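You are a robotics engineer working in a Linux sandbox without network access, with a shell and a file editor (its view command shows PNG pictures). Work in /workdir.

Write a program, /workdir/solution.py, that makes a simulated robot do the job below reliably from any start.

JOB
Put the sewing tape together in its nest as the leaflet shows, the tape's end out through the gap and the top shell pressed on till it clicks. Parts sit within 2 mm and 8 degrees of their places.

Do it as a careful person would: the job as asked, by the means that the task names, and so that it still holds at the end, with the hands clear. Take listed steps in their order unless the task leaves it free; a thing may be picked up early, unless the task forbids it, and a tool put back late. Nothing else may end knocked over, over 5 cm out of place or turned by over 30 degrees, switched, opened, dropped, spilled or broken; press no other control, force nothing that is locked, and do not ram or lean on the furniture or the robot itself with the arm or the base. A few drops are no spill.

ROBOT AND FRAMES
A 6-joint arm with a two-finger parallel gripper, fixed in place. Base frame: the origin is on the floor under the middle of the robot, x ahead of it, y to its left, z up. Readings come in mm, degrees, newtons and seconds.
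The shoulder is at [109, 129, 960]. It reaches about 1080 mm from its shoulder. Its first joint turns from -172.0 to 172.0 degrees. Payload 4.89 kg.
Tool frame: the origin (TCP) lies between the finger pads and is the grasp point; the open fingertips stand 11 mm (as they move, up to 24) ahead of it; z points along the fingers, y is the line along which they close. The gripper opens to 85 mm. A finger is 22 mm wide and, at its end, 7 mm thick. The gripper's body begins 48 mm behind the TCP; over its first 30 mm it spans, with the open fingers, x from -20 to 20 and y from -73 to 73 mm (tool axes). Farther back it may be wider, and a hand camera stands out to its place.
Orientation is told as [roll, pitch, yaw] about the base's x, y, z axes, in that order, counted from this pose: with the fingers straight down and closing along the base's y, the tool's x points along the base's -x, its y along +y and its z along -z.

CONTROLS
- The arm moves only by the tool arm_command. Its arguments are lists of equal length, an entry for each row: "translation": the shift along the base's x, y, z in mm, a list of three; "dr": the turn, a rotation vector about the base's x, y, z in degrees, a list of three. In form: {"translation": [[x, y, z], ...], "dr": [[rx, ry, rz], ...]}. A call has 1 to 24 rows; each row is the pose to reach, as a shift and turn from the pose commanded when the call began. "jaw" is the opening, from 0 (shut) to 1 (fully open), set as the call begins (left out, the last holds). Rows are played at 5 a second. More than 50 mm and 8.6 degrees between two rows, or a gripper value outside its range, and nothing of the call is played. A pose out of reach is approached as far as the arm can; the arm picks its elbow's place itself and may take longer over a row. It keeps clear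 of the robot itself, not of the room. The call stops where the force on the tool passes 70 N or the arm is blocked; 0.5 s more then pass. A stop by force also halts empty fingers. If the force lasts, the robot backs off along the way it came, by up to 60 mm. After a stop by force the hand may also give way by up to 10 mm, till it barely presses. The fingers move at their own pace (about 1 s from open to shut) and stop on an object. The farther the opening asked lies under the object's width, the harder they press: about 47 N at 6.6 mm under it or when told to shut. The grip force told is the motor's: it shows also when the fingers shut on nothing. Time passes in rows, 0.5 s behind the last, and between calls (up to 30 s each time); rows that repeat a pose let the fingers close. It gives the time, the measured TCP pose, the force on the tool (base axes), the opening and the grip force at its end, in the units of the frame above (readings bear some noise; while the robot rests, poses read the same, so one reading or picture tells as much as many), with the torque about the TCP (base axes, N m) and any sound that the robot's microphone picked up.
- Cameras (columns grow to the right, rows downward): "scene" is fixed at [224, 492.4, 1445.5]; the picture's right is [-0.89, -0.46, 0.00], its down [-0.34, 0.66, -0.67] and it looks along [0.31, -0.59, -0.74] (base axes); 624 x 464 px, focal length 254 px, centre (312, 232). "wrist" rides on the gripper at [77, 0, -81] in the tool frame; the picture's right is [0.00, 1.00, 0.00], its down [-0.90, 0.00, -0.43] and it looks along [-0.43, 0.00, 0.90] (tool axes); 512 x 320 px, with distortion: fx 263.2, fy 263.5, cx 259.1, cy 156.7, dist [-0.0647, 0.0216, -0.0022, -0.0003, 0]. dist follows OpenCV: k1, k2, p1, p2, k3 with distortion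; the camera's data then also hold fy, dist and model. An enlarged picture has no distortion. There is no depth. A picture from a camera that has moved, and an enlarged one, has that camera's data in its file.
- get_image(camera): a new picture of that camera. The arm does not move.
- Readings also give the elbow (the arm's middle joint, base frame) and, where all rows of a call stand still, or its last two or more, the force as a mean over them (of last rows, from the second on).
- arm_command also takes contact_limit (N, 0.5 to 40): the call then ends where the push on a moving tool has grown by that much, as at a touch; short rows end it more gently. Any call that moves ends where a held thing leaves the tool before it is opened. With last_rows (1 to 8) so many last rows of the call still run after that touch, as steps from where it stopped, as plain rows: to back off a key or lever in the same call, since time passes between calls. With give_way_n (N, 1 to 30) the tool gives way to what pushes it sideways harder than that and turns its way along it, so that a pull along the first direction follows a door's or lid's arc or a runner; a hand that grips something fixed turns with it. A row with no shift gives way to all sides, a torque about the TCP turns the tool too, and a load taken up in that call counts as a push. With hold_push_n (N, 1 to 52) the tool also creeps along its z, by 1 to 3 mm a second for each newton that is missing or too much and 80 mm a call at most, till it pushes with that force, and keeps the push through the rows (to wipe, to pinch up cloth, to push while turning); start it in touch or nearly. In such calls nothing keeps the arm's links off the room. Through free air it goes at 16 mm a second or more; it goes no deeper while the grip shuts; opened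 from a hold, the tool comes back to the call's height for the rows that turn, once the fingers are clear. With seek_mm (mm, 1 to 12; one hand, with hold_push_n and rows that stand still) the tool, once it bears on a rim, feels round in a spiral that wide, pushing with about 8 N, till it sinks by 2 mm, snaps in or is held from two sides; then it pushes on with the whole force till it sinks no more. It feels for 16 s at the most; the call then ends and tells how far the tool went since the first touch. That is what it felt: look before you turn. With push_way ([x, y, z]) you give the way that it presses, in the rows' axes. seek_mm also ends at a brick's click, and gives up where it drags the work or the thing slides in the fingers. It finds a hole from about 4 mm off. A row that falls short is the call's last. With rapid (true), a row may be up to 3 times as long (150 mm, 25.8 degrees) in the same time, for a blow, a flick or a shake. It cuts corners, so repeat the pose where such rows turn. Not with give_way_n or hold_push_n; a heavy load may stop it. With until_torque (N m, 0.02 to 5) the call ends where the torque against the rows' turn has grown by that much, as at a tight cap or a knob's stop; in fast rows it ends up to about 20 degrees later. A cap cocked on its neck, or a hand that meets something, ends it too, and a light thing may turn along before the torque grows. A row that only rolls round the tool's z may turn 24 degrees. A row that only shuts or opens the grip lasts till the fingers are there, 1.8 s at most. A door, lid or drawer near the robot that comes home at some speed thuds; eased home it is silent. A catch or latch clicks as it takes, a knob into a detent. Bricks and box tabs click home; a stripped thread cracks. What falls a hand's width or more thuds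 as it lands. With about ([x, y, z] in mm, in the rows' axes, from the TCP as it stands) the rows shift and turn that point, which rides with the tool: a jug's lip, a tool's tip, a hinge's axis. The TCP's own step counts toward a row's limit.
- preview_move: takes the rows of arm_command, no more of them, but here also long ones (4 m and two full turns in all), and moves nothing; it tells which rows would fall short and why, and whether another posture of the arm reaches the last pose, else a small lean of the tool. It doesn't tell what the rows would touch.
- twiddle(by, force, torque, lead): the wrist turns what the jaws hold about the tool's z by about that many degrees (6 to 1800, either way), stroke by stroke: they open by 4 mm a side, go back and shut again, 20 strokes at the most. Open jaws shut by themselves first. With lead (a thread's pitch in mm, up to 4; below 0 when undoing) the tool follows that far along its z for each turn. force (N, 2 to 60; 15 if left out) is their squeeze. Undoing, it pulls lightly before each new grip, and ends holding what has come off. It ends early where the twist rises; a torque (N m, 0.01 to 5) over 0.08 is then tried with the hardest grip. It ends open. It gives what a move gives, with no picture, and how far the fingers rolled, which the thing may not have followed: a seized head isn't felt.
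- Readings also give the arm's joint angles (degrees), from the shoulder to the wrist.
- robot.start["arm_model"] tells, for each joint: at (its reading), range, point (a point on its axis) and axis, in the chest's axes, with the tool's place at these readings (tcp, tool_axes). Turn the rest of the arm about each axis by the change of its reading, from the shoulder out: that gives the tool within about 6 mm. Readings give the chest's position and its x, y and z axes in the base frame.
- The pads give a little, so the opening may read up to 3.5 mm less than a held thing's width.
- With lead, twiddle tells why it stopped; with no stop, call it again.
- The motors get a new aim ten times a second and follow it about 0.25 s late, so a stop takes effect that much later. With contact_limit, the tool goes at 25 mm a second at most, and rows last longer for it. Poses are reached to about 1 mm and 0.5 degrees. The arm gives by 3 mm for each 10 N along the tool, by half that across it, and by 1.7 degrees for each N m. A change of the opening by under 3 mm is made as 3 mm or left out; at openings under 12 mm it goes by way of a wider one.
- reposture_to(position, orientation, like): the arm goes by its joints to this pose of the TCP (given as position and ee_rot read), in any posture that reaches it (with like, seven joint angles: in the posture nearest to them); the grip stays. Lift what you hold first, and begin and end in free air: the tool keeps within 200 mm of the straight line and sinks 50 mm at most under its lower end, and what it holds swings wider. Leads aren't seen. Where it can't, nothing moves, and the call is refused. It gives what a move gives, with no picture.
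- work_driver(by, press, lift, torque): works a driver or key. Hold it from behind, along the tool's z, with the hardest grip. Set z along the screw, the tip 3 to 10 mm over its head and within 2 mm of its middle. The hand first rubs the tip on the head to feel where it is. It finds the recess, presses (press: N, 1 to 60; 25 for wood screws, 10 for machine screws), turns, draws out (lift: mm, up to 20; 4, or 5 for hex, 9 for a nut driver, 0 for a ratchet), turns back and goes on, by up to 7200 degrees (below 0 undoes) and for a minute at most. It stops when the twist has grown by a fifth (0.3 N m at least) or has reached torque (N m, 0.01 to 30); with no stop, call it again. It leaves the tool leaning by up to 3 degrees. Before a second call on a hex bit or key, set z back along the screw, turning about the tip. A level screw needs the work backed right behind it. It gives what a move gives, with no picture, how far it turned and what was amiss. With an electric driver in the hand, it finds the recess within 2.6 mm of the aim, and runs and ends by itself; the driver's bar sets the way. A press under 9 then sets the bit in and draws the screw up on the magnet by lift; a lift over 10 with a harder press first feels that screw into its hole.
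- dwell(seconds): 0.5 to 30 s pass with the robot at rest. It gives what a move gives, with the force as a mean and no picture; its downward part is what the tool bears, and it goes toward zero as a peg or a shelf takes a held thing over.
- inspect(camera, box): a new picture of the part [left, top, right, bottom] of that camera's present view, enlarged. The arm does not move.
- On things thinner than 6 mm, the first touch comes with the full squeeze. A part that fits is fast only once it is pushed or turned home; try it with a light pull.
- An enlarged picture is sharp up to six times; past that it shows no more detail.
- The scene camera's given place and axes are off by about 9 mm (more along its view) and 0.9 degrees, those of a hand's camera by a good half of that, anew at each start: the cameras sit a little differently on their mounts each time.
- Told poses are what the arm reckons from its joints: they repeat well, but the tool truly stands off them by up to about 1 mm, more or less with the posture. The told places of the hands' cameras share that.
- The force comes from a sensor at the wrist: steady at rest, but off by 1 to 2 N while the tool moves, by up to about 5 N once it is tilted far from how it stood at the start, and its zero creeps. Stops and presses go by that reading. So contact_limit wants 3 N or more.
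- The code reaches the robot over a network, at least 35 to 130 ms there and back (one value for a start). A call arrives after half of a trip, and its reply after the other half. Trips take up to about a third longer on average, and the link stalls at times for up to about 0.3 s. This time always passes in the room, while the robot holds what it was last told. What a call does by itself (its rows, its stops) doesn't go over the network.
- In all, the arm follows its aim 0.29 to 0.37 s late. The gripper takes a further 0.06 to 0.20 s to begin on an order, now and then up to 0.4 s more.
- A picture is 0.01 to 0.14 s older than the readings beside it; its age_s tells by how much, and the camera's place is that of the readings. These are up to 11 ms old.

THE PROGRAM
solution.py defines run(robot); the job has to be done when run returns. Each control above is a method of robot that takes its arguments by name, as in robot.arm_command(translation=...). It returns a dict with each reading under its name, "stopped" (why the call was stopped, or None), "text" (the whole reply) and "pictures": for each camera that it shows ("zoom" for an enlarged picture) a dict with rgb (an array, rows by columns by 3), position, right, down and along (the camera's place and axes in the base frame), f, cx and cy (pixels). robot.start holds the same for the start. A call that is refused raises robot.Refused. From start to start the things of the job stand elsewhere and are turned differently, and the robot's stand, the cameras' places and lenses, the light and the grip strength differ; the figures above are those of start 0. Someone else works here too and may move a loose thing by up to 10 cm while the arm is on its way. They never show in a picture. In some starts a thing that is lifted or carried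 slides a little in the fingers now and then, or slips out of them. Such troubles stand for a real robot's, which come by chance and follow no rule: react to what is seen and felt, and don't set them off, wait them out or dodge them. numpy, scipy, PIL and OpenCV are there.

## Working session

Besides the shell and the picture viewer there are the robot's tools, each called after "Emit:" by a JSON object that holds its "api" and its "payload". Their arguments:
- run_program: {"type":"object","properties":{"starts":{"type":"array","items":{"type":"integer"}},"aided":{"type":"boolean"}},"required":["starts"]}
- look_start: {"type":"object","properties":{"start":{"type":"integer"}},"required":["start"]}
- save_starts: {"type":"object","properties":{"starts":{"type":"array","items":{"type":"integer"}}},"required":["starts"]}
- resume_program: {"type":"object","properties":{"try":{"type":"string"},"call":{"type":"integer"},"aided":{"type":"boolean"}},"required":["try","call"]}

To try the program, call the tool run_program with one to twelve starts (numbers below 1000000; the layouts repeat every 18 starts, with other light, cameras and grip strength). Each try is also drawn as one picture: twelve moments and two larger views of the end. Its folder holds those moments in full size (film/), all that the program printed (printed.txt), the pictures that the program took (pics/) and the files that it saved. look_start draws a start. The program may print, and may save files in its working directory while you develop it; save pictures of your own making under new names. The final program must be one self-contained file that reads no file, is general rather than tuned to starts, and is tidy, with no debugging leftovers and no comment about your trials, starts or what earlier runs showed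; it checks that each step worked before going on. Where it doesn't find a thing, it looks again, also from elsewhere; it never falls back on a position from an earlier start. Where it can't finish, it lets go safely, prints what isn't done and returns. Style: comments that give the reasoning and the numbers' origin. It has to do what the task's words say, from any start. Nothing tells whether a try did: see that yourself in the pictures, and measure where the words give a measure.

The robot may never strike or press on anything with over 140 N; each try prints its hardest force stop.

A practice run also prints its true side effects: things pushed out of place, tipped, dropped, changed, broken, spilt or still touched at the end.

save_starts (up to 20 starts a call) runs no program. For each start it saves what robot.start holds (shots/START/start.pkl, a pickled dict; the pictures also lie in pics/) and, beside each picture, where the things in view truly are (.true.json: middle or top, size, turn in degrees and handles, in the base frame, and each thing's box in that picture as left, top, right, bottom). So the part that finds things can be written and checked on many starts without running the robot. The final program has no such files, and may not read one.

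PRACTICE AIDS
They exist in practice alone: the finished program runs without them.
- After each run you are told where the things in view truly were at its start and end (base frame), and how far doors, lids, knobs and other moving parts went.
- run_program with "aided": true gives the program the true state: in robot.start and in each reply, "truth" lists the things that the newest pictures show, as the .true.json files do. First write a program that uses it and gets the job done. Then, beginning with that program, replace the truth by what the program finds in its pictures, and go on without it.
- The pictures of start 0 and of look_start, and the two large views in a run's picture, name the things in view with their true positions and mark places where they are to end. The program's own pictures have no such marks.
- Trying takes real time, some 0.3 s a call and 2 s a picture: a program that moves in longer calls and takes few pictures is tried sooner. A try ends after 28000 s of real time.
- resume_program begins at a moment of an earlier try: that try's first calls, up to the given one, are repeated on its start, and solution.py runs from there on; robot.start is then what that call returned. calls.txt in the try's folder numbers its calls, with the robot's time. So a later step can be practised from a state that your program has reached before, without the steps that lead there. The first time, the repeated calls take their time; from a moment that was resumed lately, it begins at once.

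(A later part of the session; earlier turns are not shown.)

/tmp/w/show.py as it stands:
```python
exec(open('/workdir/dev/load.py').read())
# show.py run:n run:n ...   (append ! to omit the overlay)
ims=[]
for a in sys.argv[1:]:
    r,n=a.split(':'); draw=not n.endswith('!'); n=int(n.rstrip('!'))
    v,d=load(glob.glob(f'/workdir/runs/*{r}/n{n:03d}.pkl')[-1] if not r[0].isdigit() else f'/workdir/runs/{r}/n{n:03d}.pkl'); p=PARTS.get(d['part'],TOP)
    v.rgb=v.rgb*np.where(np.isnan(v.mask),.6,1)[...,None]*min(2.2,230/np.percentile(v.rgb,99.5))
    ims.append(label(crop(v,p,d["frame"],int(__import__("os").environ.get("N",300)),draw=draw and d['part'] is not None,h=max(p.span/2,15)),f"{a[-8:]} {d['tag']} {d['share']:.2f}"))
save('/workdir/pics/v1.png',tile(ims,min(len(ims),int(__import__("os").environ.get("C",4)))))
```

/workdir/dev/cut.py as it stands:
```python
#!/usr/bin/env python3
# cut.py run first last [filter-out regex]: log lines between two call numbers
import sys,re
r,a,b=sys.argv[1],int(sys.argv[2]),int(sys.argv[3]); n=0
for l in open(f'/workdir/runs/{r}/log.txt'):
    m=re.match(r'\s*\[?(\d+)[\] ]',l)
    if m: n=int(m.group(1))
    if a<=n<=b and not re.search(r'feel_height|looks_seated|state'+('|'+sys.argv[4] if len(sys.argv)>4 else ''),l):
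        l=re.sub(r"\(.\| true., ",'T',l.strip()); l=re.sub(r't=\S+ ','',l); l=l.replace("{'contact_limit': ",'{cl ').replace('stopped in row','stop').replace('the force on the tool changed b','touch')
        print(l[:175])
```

Emit:
{"api": "run_program", "payload": {"starts": [104,105,106,107,108,109,110,111,112,113,114,116], "aided": true}}

```text
start 104: the program ran to its end; ended at 906 s after 517 calls; force stops 0; side effects: none; picture: runs/068_start104/film.png
truly, at the start (base frame, mm): lower tape shell middle [701.0, 27.0, 740.0], turned 111.0 degrees; spring drum middle [569.0, 122.0, 734.0], turned -97.0 degrees; tape spool middle [587.0, 259.0, 737.0], turned -9.0 degrees; brake ring middle [919.0, 184.0, 751.0], turned 11.0 degrees; rewind button middle [568.0, 6.0, 735.0], turned 97.0 degrees; top tape shell middle [669.0, 274.0, 738.0], turned 23.0 degrees; sewing tape leaflet middle [684.0, 431.0, 863.0], turned -1.0 degrees; light switch rocker middle [550.0, 633.0, 1193.0], turned to 7.0 degrees (shut -7.0, open 7.0)
truly, at the end (base frame, mm): lower tape shell middle [709.0, 174.0, 752.0], turned 0.0 degrees; tape spool middle [709.0, 162.0, 751.0], turned 1.0 degrees; rewind button middle [709.0, 170.0, 765.0], turned -134.0 degrees; top tape shell middle [710.0, 170.0, 757.0], turned 0.0 degrees; small parts board middle [900.0, 152.0, 741.0], turned 11.0 degrees; sewing tape leaflet middle [684.0, 431.0, 863.0], turned -1.0 degrees; press ram middle [1127.0, 227.0, 797.0], turned 0.0 degrees
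truly, parts that move: light switch rocker turns from -7 (shut) to 7 (open) degrees: 7 at the start, 7 to 7 on the way, 7 at the end
[127] the spring drum slipped out of the fingers; trying again
[170] the spool slipped out of the fingers; trying again
[251] the brake ring slipped out of the fingers; trying again
[292] the button spring slipped out of the fingers; trying again
[331] the rewind button slipped out of the fingers; trying again
[516] The sewing tape is put together and its top shell is pressed home.
[517] cpu 132

start 105: the program ran to its end; ended at 1036 s after 548 calls; force stops 0; side effects: none; picture: runs/068_start105/film.png
truly, at the start (base frame, mm): lower tape shell middle [666.0, 141.0, 740.0], turned 127.0 degrees; spring drum middle [927.0, 335.0, 734.0], turned 58.0 degrees; tape spool middle [555.0, 168.0, 737.0], turned 122.0 degrees; brake ring middle [850.0, 287.0, 751.0], turned 9.0 degrees; button spring middle [771.0, 138.0, 733.0], turned 75.0 degrees; rewind button middle [871.0, 370.0, 735.0], turned -161.0 degrees; top tape shell middle [439.0, 274.0, 738.0], turned 3.0 degrees
truly, at the end (base frame, mm): lower tape shell middle [660.0, 274.0, 752.0], turned 0.0 degrees; tape spool middle [661.0, 263.0, 751.0], turned -1.0 degrees; rewind button middle [661.0, 270.0, 765.0], turned 113.0 degrees; top tape shell middle [660.0, 270.0, 757.0], turned 0.0 degrees; small parts board middle [829.0, 256.0, 741.0], turned 9.0 degrees; sewing tape leaflet middle [751.0, 512.0, 863.0], turned -5.0 degrees; press ram middle [1077.0, 327.0, 797.0], turned 0.0 degrees; eyelet die middle [1077.0, 265.0, 754.0], turned 0.0 degrees
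[100] the lower shell slipped out of the fingers; trying again
[187] the spring drum slipped out of the fingers; trying again
[227] the fingers did not close on the spring drum; trying again
[270] the fingers did not close on the spring drum; trying again
[298] the fingers did not close on the spring drum; trying again
[416] the button spring slipped out of the fingers; trying again
[455] the rewind button slipped out of the fingers; trying again
[501] the top shell slipped out of the fingers; trying again
[547] The sewing tape is put together and its top shell is pressed home.
[548] cpu 141

start 106: the program ran to its end; ended at 1006 s after 648 calls; force stops 0; side effects: none; picture: runs/068_start106/film.png
truly, at the start (base frame, mm): lower tape shell middle [595.0, 102.0, 740.0], turned -142.0 degrees; spring drum middle [703.0, 361.0, 734.0], turned -151.0 degrees; tape spool middle [493.0, 263.0, 737.0], turned 160.0 degrees; brake ring middle [894.0, 265.0, 751.0], turned -4.0 degrees; rewind button middle [791.0, 360.0, 735.0], turned 169.0 degrees; top tape shell middle [686.0, 140.0, 738.0], turned -8.0 degrees; sewing tape leaflet middle [688.0, 538.0, 863.0], turned 8.0 degrees
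truly, at the end (base frame, mm): lower tape shell middle [710.0, 274.0, 752.0], turned 0.0 degrees; tape spool middle [710.0, 262.0, 751.0], turned 1.0 degrees; rewind button middle [710.0, 271.0, 765.0], turned -2.0 degrees; top tape shell middle [710.0, 270.0, 757.0], turned 0.0 degrees; small parts board middle [867.0, 239.0, 741.0], turned -4.0 degrees; sewing tape leaflet middle [688.0, 538.0, 863.0], turned 8.0 degrees; press ram middle [1127.0, 327.0, 797.0], turned 0.0 degrees
[100] the lower shell slipped out of the fingers; trying again
[114] the lower shell has slid in the fingers; trying again
[115] the lower shell slipped out of the fingers; trying again
[203] the spool slipped out of the fingers; trying again
[239] the spool slipped out of the fingers; trying again
[320] the brake ring slipped out of the fingers; trying again
[473] the rewind button is no longer where it was; trying again
[512] the rewind button slipped out of the fingers; trying again
[556] the rewind button slipped out of the fingers; trying again
[603] the top shell slipped out of the fingers; trying again
[647] The sewing tape is put together and its top shell is pressed home.
[648] cpu 128

start 107: the program ran to its end; ended at 839 s after 491 calls; force stops 0; side effects: none; picture: runs/068_start107/film.png
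truly, at the start (base frame, mm): lower tape shell middle [646.0, 11.0, 740.0], turned -172.0 degrees; spring drum middle [964.0, 15.0, 734.0], turned 130.0 degrees; tape spool middle [792.0, 10.0, 737.0], turned 156.0 degrees; brake ring middle [918.0, 157.0, 751.0], turned -15.0 degrees; rewind button middle [921.0, 251.0, 735.0], turned 108.0 degrees; top tape shell middle [576.0, 180.0, 738.0], turned -138.0 degrees; sewing tape leaflet middle [661.0, 408.0, 863.0], turned 9.0 degrees; light switch rocker middle [550.0, 584.0, 1193.0], turned to 7.0 degrees (shut -7.0, open 7.0)
truly, at the end (base frame, mm): lower tape shell middle [711.0, 124.0, 752.0], turned 0.0 degrees; tape spool middle [711.0, 113.0, 751.0], turned 0.0 degrees; rewind button middle [711.0, 120.0, 765.0], turned 27.0 degrees; top tape shell middle [711.0, 120.0, 757.0], turned -1.0 degrees; small parts board middle [887.0, 137.0, 741.0], turned -15.0 degrees; sewing tape leaflet middle [661.0, 408.0, 863.0], turned 9.0 degrees; press ram middle [1127.0, 177.0, 797.0], turned 0.0 degrees; eyelet die middle [1127.0, 115.0, 754.0], turned 0.0 degrees
truly, parts that move: light switch rocker turns from -7 (shut) to 7 (open) degrees: 7 at the start, 7 to 7 on the way, 7 at the end; door lever turns from 0 (shut) to 40 (open) degrees: -0 at the start, -0 to -0 on the way, -0 at the end
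[99] the lower shell slipped out of the fingers; trying again
[142] the spring drum slipped out of the fingers; trying again
[185] the spool slipped out of the fingers; trying again
[255] the button spring slipped out of the fingers; trying again
[294] the rewind button slipped out of the fingers; trying again
[445] the top shell slipped out of the fingers; trying again
[490] The sewing tape is put together and its top shell is pressed home.
[491] cpu 116

start 108: the program ran to its end; ended at 1358 s after 924 calls; force stops 0; side effects: none; picture: runs/068_start108/film.png
truly, at the start (base frame, mm): lower tape shell middle [594.0, 137.0, 740.0], turned 180.0 degrees; spring drum middle [545.0, 367.0, 734.0], turned 76.0 degrees; tape spool middle [491.0, 222.0, 737.0], turned -20.0 degrees; top tape shell middle [488.0, 117.0, 738.0], turned 122.0 degrees; sewing tape leaflet middle [601.0, 536.0, 863.0], turned -4.0 degrees; door lever middle [139.0, 772.0, 1021.0], turned to -0.0 degrees (shut 0.0, open 40.0)
truly, at the end (base frame, mm): lower tape shell middle [660.0, 273.0, 752.0], turned -1.0 degrees; tape spool middle [660.0, 262.0, 751.0], turned -3.0 degrees; brake ring middle [660.0, 270.0, 757.0], turned 166.0 degrees; button spring middle [741.0, 299.0, 734.0], turned -113.0 degrees; rewind button middle [726.0, 97.0, 735.0], turned 55.0 degrees; top tape shell middle [488.0, 117.0, 738.0], turned 122.0 degrees; small parts board middle [826.0, 268.0, 741.0], turned -5.0 degrees; press ram middle [1077.0, 327.0, 797.0], turned 0.0 degrees; tooling rack middle [1105.0, 265.0, 752.0], turned 0.0 degrees; sewing tape leaflet middle [601.0, 536.0, 863.0], turned -4.0 degrees; die shoe middle [1210.0, 177.0, 735.0], turned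 0.0 degrees
truly, parts that move: door lever turns from 0 (shut) to 40 (open) degrees: -0 at the start, -0 to -0 on the way, -0 at the end
[107] the lower shell slipped out of the fingers; trying again
[203] the lower shell does not go in; trying again
[204] the lower shell slipped out of the fingers; trying again
[292] the spring drum slipped out of the fingers; trying again
[364] the spool slipped out of the fingers; trying again
[470] the brake ring slipped out of the fingers; trying again
[536] the button spring slipped out of the fingers; trying again
[923] Stopped: the button spring is nowhere to be seen. Not fitted: button spring, rewind button, top shell.
[924] cpu 273

start 109: the program ran to its end; ended at 728 s after 408 calls; force stops 0; side effects: none; picture: runs/068_start109/film.png
truly, at the start (base frame, mm): lower tape shell middle [660.0, 48.0, 740.0], turned -105.0 degrees; spring drum middle [610.0, 148.0, 734.0], turned 63.0 degrees; tape spool middle [525.0, 179.0, 737.0], turned -96.0 degrees; brake ring middle [897.0, 128.0, 751.0], turned 34.0 degrees; button spring middle [642.0, 231.0, 733.0], turned -96.0 degrees; rewind button middle [515.0, 108.0, 735.0], turned 54.0 degrees; top tape shell middle [611.0, 285.0, 738.0], turned -80.0 degrees; sewing tape leaflet middle [767.0, 440.0, 863.0], turned 1.0 degrees
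truly, at the end (base frame, mm): lower tape shell middle [710.0, 173.0, 752.0], turned 0.0 degrees; tape spool middle [711.0, 162.0, 751.0], turned 0.0 degrees; rewind button middle [710.0, 169.0, 765.0], turned 23.0 degrees; top tape shell middle [710.0, 170.0, 757.0], turned 0.0 degrees; small parts board middle [892.0, 91.0, 741.0], turned 34.0 degrees; sewing tape leaflet middle [767.0, 440.0, 863.0], turned 1.0 degrees; press ram middle [1127.0, 227.0, 797.0], turned 0.0 degrees
[104] the lower shell slipped out of the fingers; trying again
[203] the brake ring slipped out of the fingers; trying again
[245] the button spring slipped out of the fingers; trying again
[285] the rewind button slipped out of the fingers; trying again
[335] the top shell slipped out of the fingers; trying again
[407] The sewing tape is put together and its top shell is pressed home.
[408] cpu 115

start 110: the program ran to its end; ended at 903 s after 524 calls; force stops 0; side effects: none; picture: runs/068_start110/film.png
truly, at the start (base frame, mm): lower tape shell middle [758.0, 8.0, 740.0], turned 180.0 degrees; tape spool middle [598.0, 229.0, 737.0], turned -109.0 degrees; brake ring middle [906.0, 253.0, 751.0], turned 11.0 degrees; top tape shell middle [590.0, 85.0, 738.0], turned 176.0 degrees; small parts board middle [887.0, 221.0, 741.0], turned 11.0 degrees
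truly, at the end (base frame, mm): lower tape shell middle [760.0, 173.0, 752.0], turned 2.0 degrees; tape spool middle [760.0, 162.0, 751.0], turned 2.0 degrees; rewind button middle [761.0, 169.0, 765.0], turned -169.0 degrees; top tape shell middle [760.0, 170.0, 757.0], turned 0.0 degrees; small parts board middle [887.0, 221.0, 741.0], turned 11.0 degrees; sewing tape leaflet middle [809.0, 437.0, 863.0], turned -9.0 degrees; press ram middle [1177.0, 227.0, 797.0], turned 0.0 degrees
[130] the spring drum slipped out of the fingers; trying again
[214] the spool slipped out of the fingers; trying again
[256] the brake ring slipped out of the fingers; trying again
[322] the button spring slipped out of the fingers; trying again
[363] the rewind button slipped out of the fingers; trying again
[478] the top shell slipped out of the fingers; trying again
[523] The sewing tape is put together and its top shell is pressed home.
[524] cpu 128

start 111: the program ran to its end; ended at 969 s after 566 calls; force stops 0; side effects: none; picture: runs/068_start111/film.png
truly, at the start (base frame, mm): lower tape shell middle [469.0, 361.0, 740.0], turned -141.0 degrees; spring drum middle [650.0, 370.0, 734.0], turned 165.0 degrees; tape spool middle [508.0, 187.0, 737.0], turned 16.0 degrees; brake ring middle [836.0, 272.0, 751.0], turned -14.0 degrees; button spring middle [549.0, 355.0, 733.0], turned -61.0 degrees; rewind button middle [675.0, 344.0, 735.0], turned 53.0 degrees; top tape shell middle [649.0, 148.0, 738.0], turned 135.0 degrees; small parts board middle [805.0, 251.0, 741.0], turned -14.0 degrees
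truly, at the end (base frame, mm): lower tape shell middle [660.0, 273.0, 752.0], turned 0.0 degrees; tape spool middle [660.0, 262.0, 751.0], turned 1.0 degrees; rewind button middle [660.0, 270.0, 765.0], turned -107.0 degrees; top tape shell middle [660.0, 269.0, 757.0], turned 0.0 degrees; small parts board middle [804.0, 251.0, 741.0], turned -13.0 degrees; sewing tape leaflet middle [606.0, 533.0, 863.0], turned -4.0 degrees
[136] the spring drum slipped out of the fingers; trying again
[178] the spool slipped out of the fingers; trying again
[219] the brake ring slipped out of the fingers; trying again
[260] the button spring slipped out of the fingers; trying again
[338] the rewind button slipped out of the fingers; trying again
[424] the rewind button slipped out of the fingers; trying again
[451] the fingers did not close on the rewind button; trying again
[565] The sewing tape is put together and its top shell is pressed home.
[566] cpu 147

start 112: the program ran to its end; ended at 759 s after 439 calls; force stops 0; side effects: none; picture: runs/068_start112/film.png
truly, at the start (base frame, mm): lower tape shell middle [862.0, 87.0, 740.0], turned 132.0 degrees; spring drum middle [635.0, 157.0, 734.0], turned 165.0 degrees; tape spool middle [622.0, 271.0, 737.0], turned 116.0 degrees; brake ring middle [1067.0, 232.0, 751.0], turned 21.0 degrees; rewind button middle [735.0, 49.0, 735.0], turned 177.0 degrees; top tape shell middle [726.0, 315.0, 738.0], turned -68.0 degrees
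truly, at the end (base frame, mm): lower tape shell middle [860.0, 224.0, 752.0], turned 0.0 degrees; tape spool middle [860.0, 213.0, 751.0], turned -1.0 degrees; rewind button middle [861.0, 221.0, 765.0], turned 159.0 degrees; top tape shell middle [860.0, 220.0, 757.0], turned 0.0 degrees; small parts board middle [1054.0, 197.0, 741.0], turned 21.0 degrees; sewing tape leaflet middle [841.0, 502.0, 863.0], turned -10.0 degrees; press ram middle [1277.0, 277.0, 797.0], turned 0.0 degrees; eyelet die middle [1277.0, 215.0, 754.0], turned 0.0 degrees
[101] the lower shell slipped out of the fingers; trying again
[143] the spring drum slipped out of the fingers; trying again
[218] the brake ring slipped out of the fingers; trying again
[260] the button spring slipped out of the fingers; trying again
[299] the rewind button slipped out of the fingers; trying again
[438] The sewing tape is put together and its top shell is pressed home.
[439] cpu 90

start 113: the program ran to its end; ended at 881 s after 523 calls; force stops 0; side effects: none; picture: runs/068_start113/film.png
truly, at the start (base frame, mm): lower tape shell middle [574.0, 227.0, 740.0], turned 167.0 degrees; spring drum middle [465.0, 251.0, 734.0], turned -37.0 degrees; tape spool middle [694.0, 166.0, 737.0], turned 67.0 degrees; brake ring middle [883.0, 322.0, 751.0], turned 0.0 degrees; rewind button middle [771.0, 222.0, 735.0], turned -108.0 degrees; top tape shell middle [477.0, 414.0, 738.0], turned -143.0 degrees; sewing tape leaflet middle [658.0, 584.0, 863.0], turned 3.0 degrees
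truly, at the end (base frame, mm): lower tape shell middle [660.0, 324.0, 752.0], turned 1.0 degrees; tape spool middle [661.0, 313.0, 751.0], turned 3.0 degrees; rewind button middle [660.0, 320.0, 765.0], turned -43.0 degrees; top tape shell middle [661.0, 320.0, 757.0], turned -1.0 degrees; small parts board middle [858.0, 294.0, 741.0], turned 0.0 degrees; sewing tape leaflet middle [658.0, 584.0, 863.0], turned 3.0 degrees; press ram middle [1077.0, 377.0, 797.0], turned 0.0 degrees; eyelet die middle [1077.0, 315.0, 754.0], turned 0.0 degrees
[112] the lower shell slipped out of the fingers; trying again
[183] the spool slipped out of the fingers; trying again
[225] the brake ring slipped out of the fingers; trying again
[266] the button spring slipped out of the fingers; trying again
[309] the rewind button slipped out of the fingers; trying again
[425] the top shell slipped out of the fingers; trying again
[522] The sewing tape is put together and its top shell is pressed home.
[523] cpu 121

start 114: the program ran to its end; ended at 2705 s after 1791 calls; force stops 0; side effects: none; picture: runs/068_start114/film.png
truly, at the start (base frame, mm): lower tape shell middle [573.0, 120.0, 740.0], turned 97.0 degrees; spring drum middle [593.0, 322.0, 734.0], turned 99.0 degrees; tape spool middle [574.0, 256.0, 737.0], turned 116.0 degrees; rewind button middle [869.0, 172.0, 735.0], turned 26.0 degrees; top tape shell middle [762.0, 183.0, 738.0], turned -102.0 degrees
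truly, at the end (base frame, mm): lower tape shell middle [761.0, 274.0, 752.0], turned 0.0 degrees; tape spool middle [761.0, 263.0, 751.0], turned -1.0 degrees; rewind button middle [761.0, 270.0, 765.0], turned 53.0 degrees; top tape shell middle [761.0, 270.0, 757.0], turned 0.0 degrees; small parts board middle [946.0, 308.0, 741.0], turned -13.0 degrees; sewing tape leaflet middle [730.0, 535.0, 863.0], turned -10.0 degrees; press ram middle [1177.0, 327.0, 797.0], turned 0.0 degrees
truly, parts that move: door lever turns from 0 (shut) to 40 (open) degrees: -0 at the start, -0 to -0 on the way, -0 at the end
[128] the spring drum slipped out of the fingers; trying again
[273] the spool slipped out of the fingers; trying again
[285] the spool cannot be fitted as it is held; trying again
[343] the brake ring slipped out of the fingers; trying again
[416] the fingers met something beside the brake ring; trying again
[735] the fingers did not close on the brake ring; trying again
[771] the fingers did not close on the brake ring; trying again
[892] the fingers met something beside the brake ring; trying again
[1045] the fingers did not close on the brake ring; trying again
[1607] the button spring slipped out of the fingers; trying again
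[1646] the rewind button slipped out of the fingers; trying again
[1691] the top shell slipped out of the fingers; trying again
[1790] The sewing tape is put together and its top shell is pressed home.
[1791] cpu 309

start 116: the program ran to its end; ended at 766 s after 431 calls; force stops 0; side effects: none; picture: runs/068_start116/film.png
truly, at the start (base frame, mm): lower tape shell middle [773.0, 77.0, 740.0], turned -114.0 degrees; spring drum middle [770.0, 307.0, 734.0], turned 178.0 degrees; tape spool middle [581.0, 176.0, 737.0], turned -68.0 degrees; brake ring middle [972.0, 191.0, 751.0], turned 0.0 degrees; rewind button middle [851.0, 122.0, 735.0], turned 138.0 degrees; top tape shell middle [710.0, 267.0, 738.0], turned -6.0 degrees
truly, at the end (base frame, mm): lower tape shell middle [810.0, 223.0, 752.0], turned 0.0 degrees; tape spool middle [809.0, 212.0, 751.0], turned 0.0 degrees; rewind button middle [810.0, 220.0, 765.0], turned 145.0 degrees; top tape shell middle [810.0, 220.0, 757.0], turned -1.0 degrees; small parts board middle [947.0, 163.0, 741.0], turned 0.0 degrees; sewing tape leaflet middle [817.0, 492.0, 863.0], turned 11.0 degrees; press ram middle [1227.0, 277.0, 797.0], turned 0.0 degrees
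[99] the lower shell slipped out of the fingers; trying again
[141] the spring drum slipped out of the fingers; trying again
[212] the brake ring slipped out of the fingers; trying again
[253] the button spring slipped out of the fingers; trying again
[292] the rewind button slipped out of the fingers; trying again
[307] the rewind button has slid in the fingers; trying again
[384] the top shell slipped out of the fingers; trying again
[430] The sewing tape is put together and its top shell is pressed home.
[431] cpu 112
```

```bash
cd /workdir; python3 dev/cut.py 068_start108 530 930 | grep -E "DROP|rec[0-9]{2} |survey" | sed -e 's/button spring//' -e 's/T\[.*//' | cut -c1-100 | head -50
```

```text
[535] DROP  [714.07 305.53 756.69]
[539] #154 rec72  [704.11 308.8  750.21] yaw -15.0 slant 5.8 match 0.34 
[539] > survey
[563] #157 rec72  [787.24 335.52 723.2 ] yaw 179.5 slant 11.9 match 0.00 
[566] #160 rec72  [738.76 302.66 738.52] yaw 60.6 slant 91.1 match 0.40 
[573] #165 rec72  [704.21 309.02 746.39] yaw 150.2 slant 7.9 match 0.07 
[576] #168 rec72  [662.28 306.59 745.72] yaw 45.5 slant 12.8 match 0.00 
[579] #171 rec72  [703.69 306.41 729.2 ] yaw 15.5 slant 10.5 match 0.04 
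[582] #174 rec72  [615.8  306.73 729.05] yaw 90.6 slant 10.6 match 0.04 
[585] #177 rec72  [882.37 326.05 728.83] yaw 104.5 slant 11.0 match 0.00 
[585] > survey
[630] #180 rec72  [327.24 229.78 739.35] yaw -120.0 slant 25.0 match 0.00 
[633] #183 rec72  [738.45 303.13 736.25] yaw -109.0 slant 90.0 match 0.42 
[640] #188 rec72  [331.86 210.07 749.03] yaw -150.0 slant 90.0 match 0.00 
[643] #191 rec72  [615.67 306.66 730.84] yaw 90.6 slant 10.7 match 0.03 
[646] #194 rec72  [702.72 306.73 729.43] yaw 90.2 slant 11.5 match 0.04 
[649] #197 rec72  [879.57 328.61 734.63] yaw 75.0 slant 90.0 match 0.00 
[652] #200 rec72  [703.1  309.56 747.63] yaw -134.9 slant 7.6 match 0.09 
[655] #203 rec72  [787.7  331.39 738.42] yaw 165.0 slant 12.0 match 0.00 
[655] > survey
[721] #206 rec72  [703.16 306.71 727.9 ] yaw 105.2 slant 9.0 match 0.04 
[724] #209 rec72  [738.39 302.64 735.87] yaw 146.8 slant 90.9 match 0.48 
[731] #214 rec72  [471.56 146.35 731.75] yaw 160.4 slant 90.1 match 0.04 
[734] #217 rec72  [614.69 309.9  746.72] yaw 60.0 slant 6.7 match 0.07 
[737] #220 rec72  [885.23 325.88 724.06] yaw -119.6 slant 11.4 match 0.00 
[740] #223 rec72  [778.64 334.19 725.64] yaw 134.7 slant 11.7 match 0.00 
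[743] #226 rec72  [660.69 307.19 746.21] yaw 75.0 slant 8.3 match 0.01 
[746] #229 rec72  [660.15 304.59 730.37] yaw 74.5 slant 11.9 match 0.01 
[746] > survey
[813] #232 rec72  [639.23  12.04 742.35] yaw -90.2 slant 89.7 match 0.01 
[816] #235 rec72  [732.3   14.29 732.15] yaw -27.6 slant 25.0 match 0.00 
[819] #238 rec72  [431.05  15.03 733.83] yaw 150.0 slant 90.0 match 0.00 
[822] #241 rec72  [654.21 -39.71 737.39] yaw -179.3 slant 90.2 match 0.01 
[825] #244 rec72  [438.54  25.37 732.23] yaw -30.0 slant 90.0 match 0.00 
[828] #247 rec72  [755.38  11.09 753.75] yaw -147.6 slant 25.0 match 0.00 
[831] #250 rec72  [599.24 -31.06 733.54] yaw 178.9 slant 89.8 match 0.02 
[831] > survey
[897] #253 rec72  [648.56 245.18 732.06] yaw -123.2 slant 90.6 match 0.11 
[900] #256 rec72  [738.92 303.22 739.79] yaw 60.0 slant 89.9 match 0.38 
[908] #261 rec72  [1052.6   187.44  754.63] yaw 0.0 slant 89.8 match 0.00 
[911] #264 rec72  [703.83 309.21 748.33] yaw -135.3 slant 9.8 match 0.20 
[914] #267 rec72  [614.35 310.02 748.84] yaw 45.4 slant 9.6 match 0.13 
[917] #270 rec72  [792.35 235.33 747.46] yaw -149.4 slant 12.5 match 0.00 
[920] #273 rec72  [651.53 298.73 738.13] yaw -75.0 slant 89.7 match 0.09 
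[923] #276 rec72  [845.62 290.48 745.05] yaw -0.5 slant 11.2 match 0.01 
```

```bash
cd /workdir && python3 dev/cut.py 068_start114 340 1600 | grep -E "DROP|confirm brake ring \[|PRINT|roll_up" | sed -e 's/brake ring//' | awk '!/confirm/ || (++n%2==1)' | cut -c1-150 | head -44
```

```text
[342] DROP  [959.09 329.65 772.34]
[343] PRINT the  slipped out of the fingers; trying again
[414] #138 confirm  [975.79 324.67 748.53] yaw 178.9 slant 20.1 match 0.44 T[976.0, 324.0, 751.0], [740.0, 762.0], -11.0, 22)
[416] PRINT the fingers met something beside the ; trying again
[730] #234 confirm  [975.74 324.68 748.15] yaw -74.6 slant 21.7 match 0.65 T[976.0, 324.0, 751.0], [740.0, 762.0], -11.0, 22)
[735] PRINT the fingers did not close on the ; trying again
[766] #252 confirm  [976.73 324.32 748.38] yaw -74.7 slant 21.8 match 0.72 T[977.0, 323.0, 751.0], [739.0, 762.0], -12.0, 23)
[771] PRINT the fingers did not close on the ; trying again
[890] #292 confirm  [977.89 322.66 749.44] yaw -92.5 slant 20.1 match 0.44 T[978.0, 322.0, 751.0], [740.0, 762.0], -13.0, 23)
[892] PRINT the fingers met something beside the ; trying again
[1040] #337 confirm  [977.64 322.37 748.21] yaw -74.1 slant 21.8 match 0.30 T[978.0, 321.0, 751.0], [740.0, 762.0], -14.0, 22)
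[1045] PRINT the fingers did not close on the ; trying again
[1545] #483 confirm  [981.21 324.72 749.03] yaw -45.6 slant 22.1 match 0.56 T[982.0, 324.0, 751.0], [739.0, 762.0], -17.0, 23)
[1572] #493 confirm  [848.35 358.   731.15] yaw 45.9 slant 0.0 match 0.74 T[848.0, 358.0, 732.0], [730.0, 734.0], 73.0, 0)
```

```bash
cd /workdir && python3 dev/cut.py 068_start108 565 572 | grep "#" | cut -c1-150; python3 dev/cut.py 068_start114 343 520 | grep -E "#|survey" | awk '/survey/ || ($0 ~ /\[9[5-9][0-9]/)' | sed -e 's/brake ring//' -e 's/T\[.*//' | cut -c1-90 | head -24; N=280 python3 /tmp/w/show.py 068_start108:160! 068_start108:160 068_start108:162! 068_start108:162 068_start114:138! 068_start114:234! 068_start114:234 068_start114:483
```

```text
[566] #158 rec1 button spring [743.05 297.01 724.91] yaw -180.0 slant 0.0 match 0.10 T[741.0, 299.0, 734.0], [729.0, 740.0], -113.0, 90)
[566] #159 rec1 button spring [743.03 296.95 733.85] yaw 120.0 slant 0.0 match 0.09 T[741.0, 299.0, 734.0], [729.0, 740.0], -113.0, 90)
[566] #160 rec72 button spring [738.76 302.66 738.52] yaw 60.6 slant 91.1 match 0.40 T[741.0, 299.0, 734.0], [729.0, 740.0], -113.0, 90)
[570] #161 rec1 button spring [741.42 297.64 725.71] yaw 120.0 slant 0.5 match 0.09 T[741.0, 299.0, 734.0], [729.0, 740.0], -113.0, 90)
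[570] #162 rec1 button spring [738.57 302.27 737.45] yaw 60.9 slant 91.7 match 0.31 T[741.0, 299.0, 734.0], [729.0, 740.0], -113.0, 90)
[346] #106 rec1  [975.94 323.63 746.32] yaw 0.0 slant 0.1 match 0.35 
[346] #107 rec1  [959.84 333.63 730.22] yaw -0.0 slant 0.0 match 0.00 
[346] #108 rec48  [975.76 324.46 748.84] yaw -74.6 slant 21.7 match 0.71 
[351] #109 rec1  [976.01 323.59 747.14] yaw 0.0 slant 1.3 match 0.18 
[351] #110 rec1  [975.76 324.5  749.87] yaw -74.6 slant 22.9 match 0.71 
[355] #111 rec1  [975.93 323.89 747.45] yaw 0.0 slant 0.0 match 0.37 
[355] #112 rec1  [975.89 324.24 749.06] yaw -74.6 slant 0.0 match 0.42 
[355] #113 rec48  [976.06 323.56 749.38] yaw 105.2 slant 16.2 match 0.56 
[360] #114 rec1  [975.65 324.22 746.75] yaw -74.6 slant 0.6 match 0.18 
[360] #115 rec1  [975.89 323.66 746.65] yaw 105.2 slant 10.5 match 0.10 
[360] > survey
[384] #116 rec1  [975.83 324.06 747.84] yaw 0.0 slant 0.0 match 0.38 
[384] #117 rec1  [977.17 324.02 737.06] yaw -0.0 slant 0.0 match 0.35 
[384] #118 rec48  [975.86 324.11 750.29] yaw 105.7 slant 24.2 match 0.57 
[389] #119 rec1  [975.67 324.17 746.91] yaw -0.0 slant 0.1 match 0.17 
[389] #120 rec1  [975.86 324.13 750.17] yaw 106.0 slant 24.0 match 0.06 
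[392] #121 rec1  [867.51 277.93 752.17] yaw 0.0 slant 0.0 match 0.00 
[392] #122 rec1  [876.26 273.43 748.73] yaw 0.0 slant 0.0 match 0.00 
[392] #123 rec48  [869.35 285.73 750.53] yaw 60.0 slant 23.7 match 0.00 
[395] #124 rec1  [972.05 260.58 730.37] yaw 0.0 slant 0.0 match 0.00 
[395] #125 rec1  [978.79 239.   747.13] yaw 0.0 slant 0.0 match 0.00 
[395] #126 rec48  [971.39 260.92 752.88] yaw -135.2 slant 22.8 match 0.00 
[398] #127 rec1  [1002.69  333.37  733.36] yaw -0.0 slant 0.0 match 0.01 
[398] #128 rec1  [990.17 346.82 737.03] yaw -0.0 slant 0.0 match 0.01 
```

View /workdir/pics/v1.png

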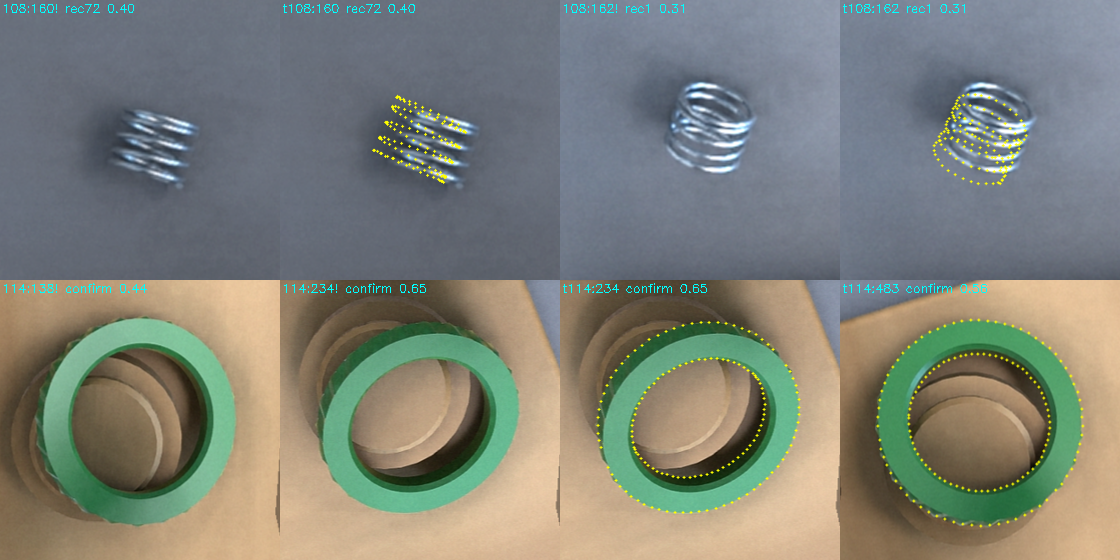

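```bash
cd /workdir && for r in "410 416" "726 735" "766 771" "1541 1552"; do python3 dev/cut.py 068_start114 $r | grep -E "rows|confirm  *brake ring \[" | sed -e 's/brake ring//' -e 's/T\[.*//' | cut -c1-135; echo; done
```

```text
410 rows=6 {'jaw': 0.487} -> [966.3, 316.9, 789.3] [-0.2, -12.0, 39.9] F=[0.7, 0.3, 0.9] gap=41.3 g=0.0
411 rows=24  -> [740.2, 316.8, 796.3] [-0.1, 18.2, 163.9] F=[1.7, 0.2, -0.1] gap=41.3 g=0.0
412 rows=9  -> [974.4, 324.8, 806.4] [0.0, 18.1, 164.2] F=[1.8, -0.1, -0.1] gap=41.3 g=0.1
[414] #138 confirm  [975.79 324.67 748.53] yaw 178.9 slant 20.1 match 0.44 
[414] #139 confirm  [975.91 325.01 748.72] yaw 179.1 slant 22.0 match 0.76 
415 rows=2  -> [974.7, 324.9, 787.5] [0.0, 18.1, 163.7] F=[1.6, -0.3, 0.3] gap=41.3 g=0.0
416 rows=17 {cl 3.5} -> [974.6, 325.1, 773.9] [-0.1, 18.1, 163.7] F=[1.2, 1.6, 0.8] gap=41.3 g=0.1 stop 12: touch

726 rows=6 {'jaw': 0.487} -> [966.1, 317.2, 789.8] [-0.1, -11.9, 35.6] F=[1.3, 0.4, -0.7] gap=41.6 g=0.1
727 rows=24  -> [740.2, 317.5, 795.6] [-0.1, 10.9, -86.2] F=[1.3, 0.3, -0.7] gap=41.6 g=0.1
728 rows=14  -> [975.1, 323.7, 805.8] [0.0, 18.0, -124.5] F=[2.1, -0.1, -0.1] gap=41.6 g=0.0
[730] #234 confirm  [975.74 324.68 748.15] yaw -74.6 slant 21.7 match 0.65 
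[730] #235 confirm  [975.78 324.83 748.56] yaw -74.6 slant 22.2 match 0.85 
731 rows=2  -> [975.1, 323.6, 787.5] [0.0, 18.0, -124.5] F=[2.0, 1.1, -0.7] gap=41.6 g=0.1
732 rows=17 {cl 3.5} -> [974.8, 323.4, 767.3] [0.0, 18.0, -124.5] F=[1.4, 0.5, 0.1] gap=41.6 g=0.3 stop 16: touch
733 rows=5  -> [974.9, 323.2, 773.5] [0.0, 18.0, -124.5] F=[1.9, 0.3, -0.9] gap=41.6 g=0.2
734 rows=4 {'jaw': 0.369} -> [974.7, 323.2, 774.0] [-0.1, 18.0, -124.5] F=[2.0, 0.5, 1.2] gap=31.8 g=0.3
735 rows=4 {'jaw': 0.487} -> [974.7, 323.2, 773.1] [0.0, 18.0, -124.5] F=[2.2, 1.1, -0.6] gap=42.0 g=0.1

[766] #252 confirm  [976.73 324.32 748.38] yaw -74.7 slant 21.8 match 0.72 
[766] #253 confirm  [976.8  324.47 748.83] yaw -74.6 slant 22.3 match 0.83 
767 rows=2  -> [975.5, 323.5, 787.9] [0.2, 17.9, -139.6] F=[1.7, 0.6, -0.5] gap=41.3 g=0.0
768 rows=17 {cl 3.5} -> [975.8, 323.1, 767.2] [0.1, 17.8, -139.7] F=[1.9, 0.7, -0.3] gap=41.3 g=0.1 stop 17: touch
769 rows=5  -> [975.5, 323.3, 773.9] [0.2, 17.9, -139.6] F=[1.5, 1.1, -0.7] gap=41.3 g=0.1
770 rows=4 {'jaw': 0.369} -> [975.4, 323.6, 774.7] [0.1, 17.9, -139.7] F=[1.9, 1.6, 2.0] gap=31.1 g=1.1
771 rows=4 {'jaw': 0.487} -> [975.3, 323.3, 773.2] [0.1, 17.9, -139.7] F=[1.8, 0.5, 0.0] gap=41.3 g=0.2

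1541 rows=6 {'jaw': 0.487} -> [971.1, 318.6, 790.3] [0.0, -11.8, 28.6] F=[0.7, 1.9, -1.8] gap=41.3 g=0.2
1542 rows=24  -> [739.3, 319.1, 796.4] [0.2, 26.1, 150.0] F=[1.7, 1.4, -2.0] gap=41.3 g=0.0
1543 rows=9  -> [977.3, 327.0, 807.2] [0.1, 25.9, 149.9] F=[1.2, 0.4, -1.5] gap=41.3 g=0.1
[1545] #483 confirm  [981.21 324.72 749.03] yaw -45.6 slant 22.1 match 0.56 
[1545] #484 confirm  [981.29 324.75 749.25] yaw -45.4 slant 22.7 match 0.67 
1546 rows=2  -> [977.8, 327.1, 788.3] [0.1, 25.9, 149.9] F=[1.2, 0.4, -1.5] gap=41.3 g=0.2
1547 rows=17 {cl 3.5} -> [977.4, 327.3, 767.4] [0.1, 25.9, 149.9] F=[1.8, 0.6, -0.8] gap=41.3 g=0.1 stop 17: touch
1548 rows=5  -> [977.9, 326.7, 773.6] [0.1, 25.9, 149.9] F=[1.6, 0.3, -1.4] gap=41.3 g=0.1
1549 rows=4 {'jaw': 0.369} -> [977.9, 326.8, 773.5] [0.1, 25.9, 149.4] F=[1.4, 0.8, -1.6] gap=35.3 g=19.5
1550 rows=6 {cl 15} -> [978.0, 326.9, 788.8] [0.1, 25.9, 149.4] F=[0.9, 0.3, -1.9] gap=35.3 g=19.7
1551 rows=24  -> [739.6, 347.8, 800.9] [0.0, 31.3, 86.2] F=[1.0, -0.5, -0.7] gap=35.3 g=19.3
1552 rows=24  -> [739.8, 347.6, 794.8] [0.4, 46.3, -103.9] F=[3.2, 1.5, -1.2] gap=35.3 g=19.4
```

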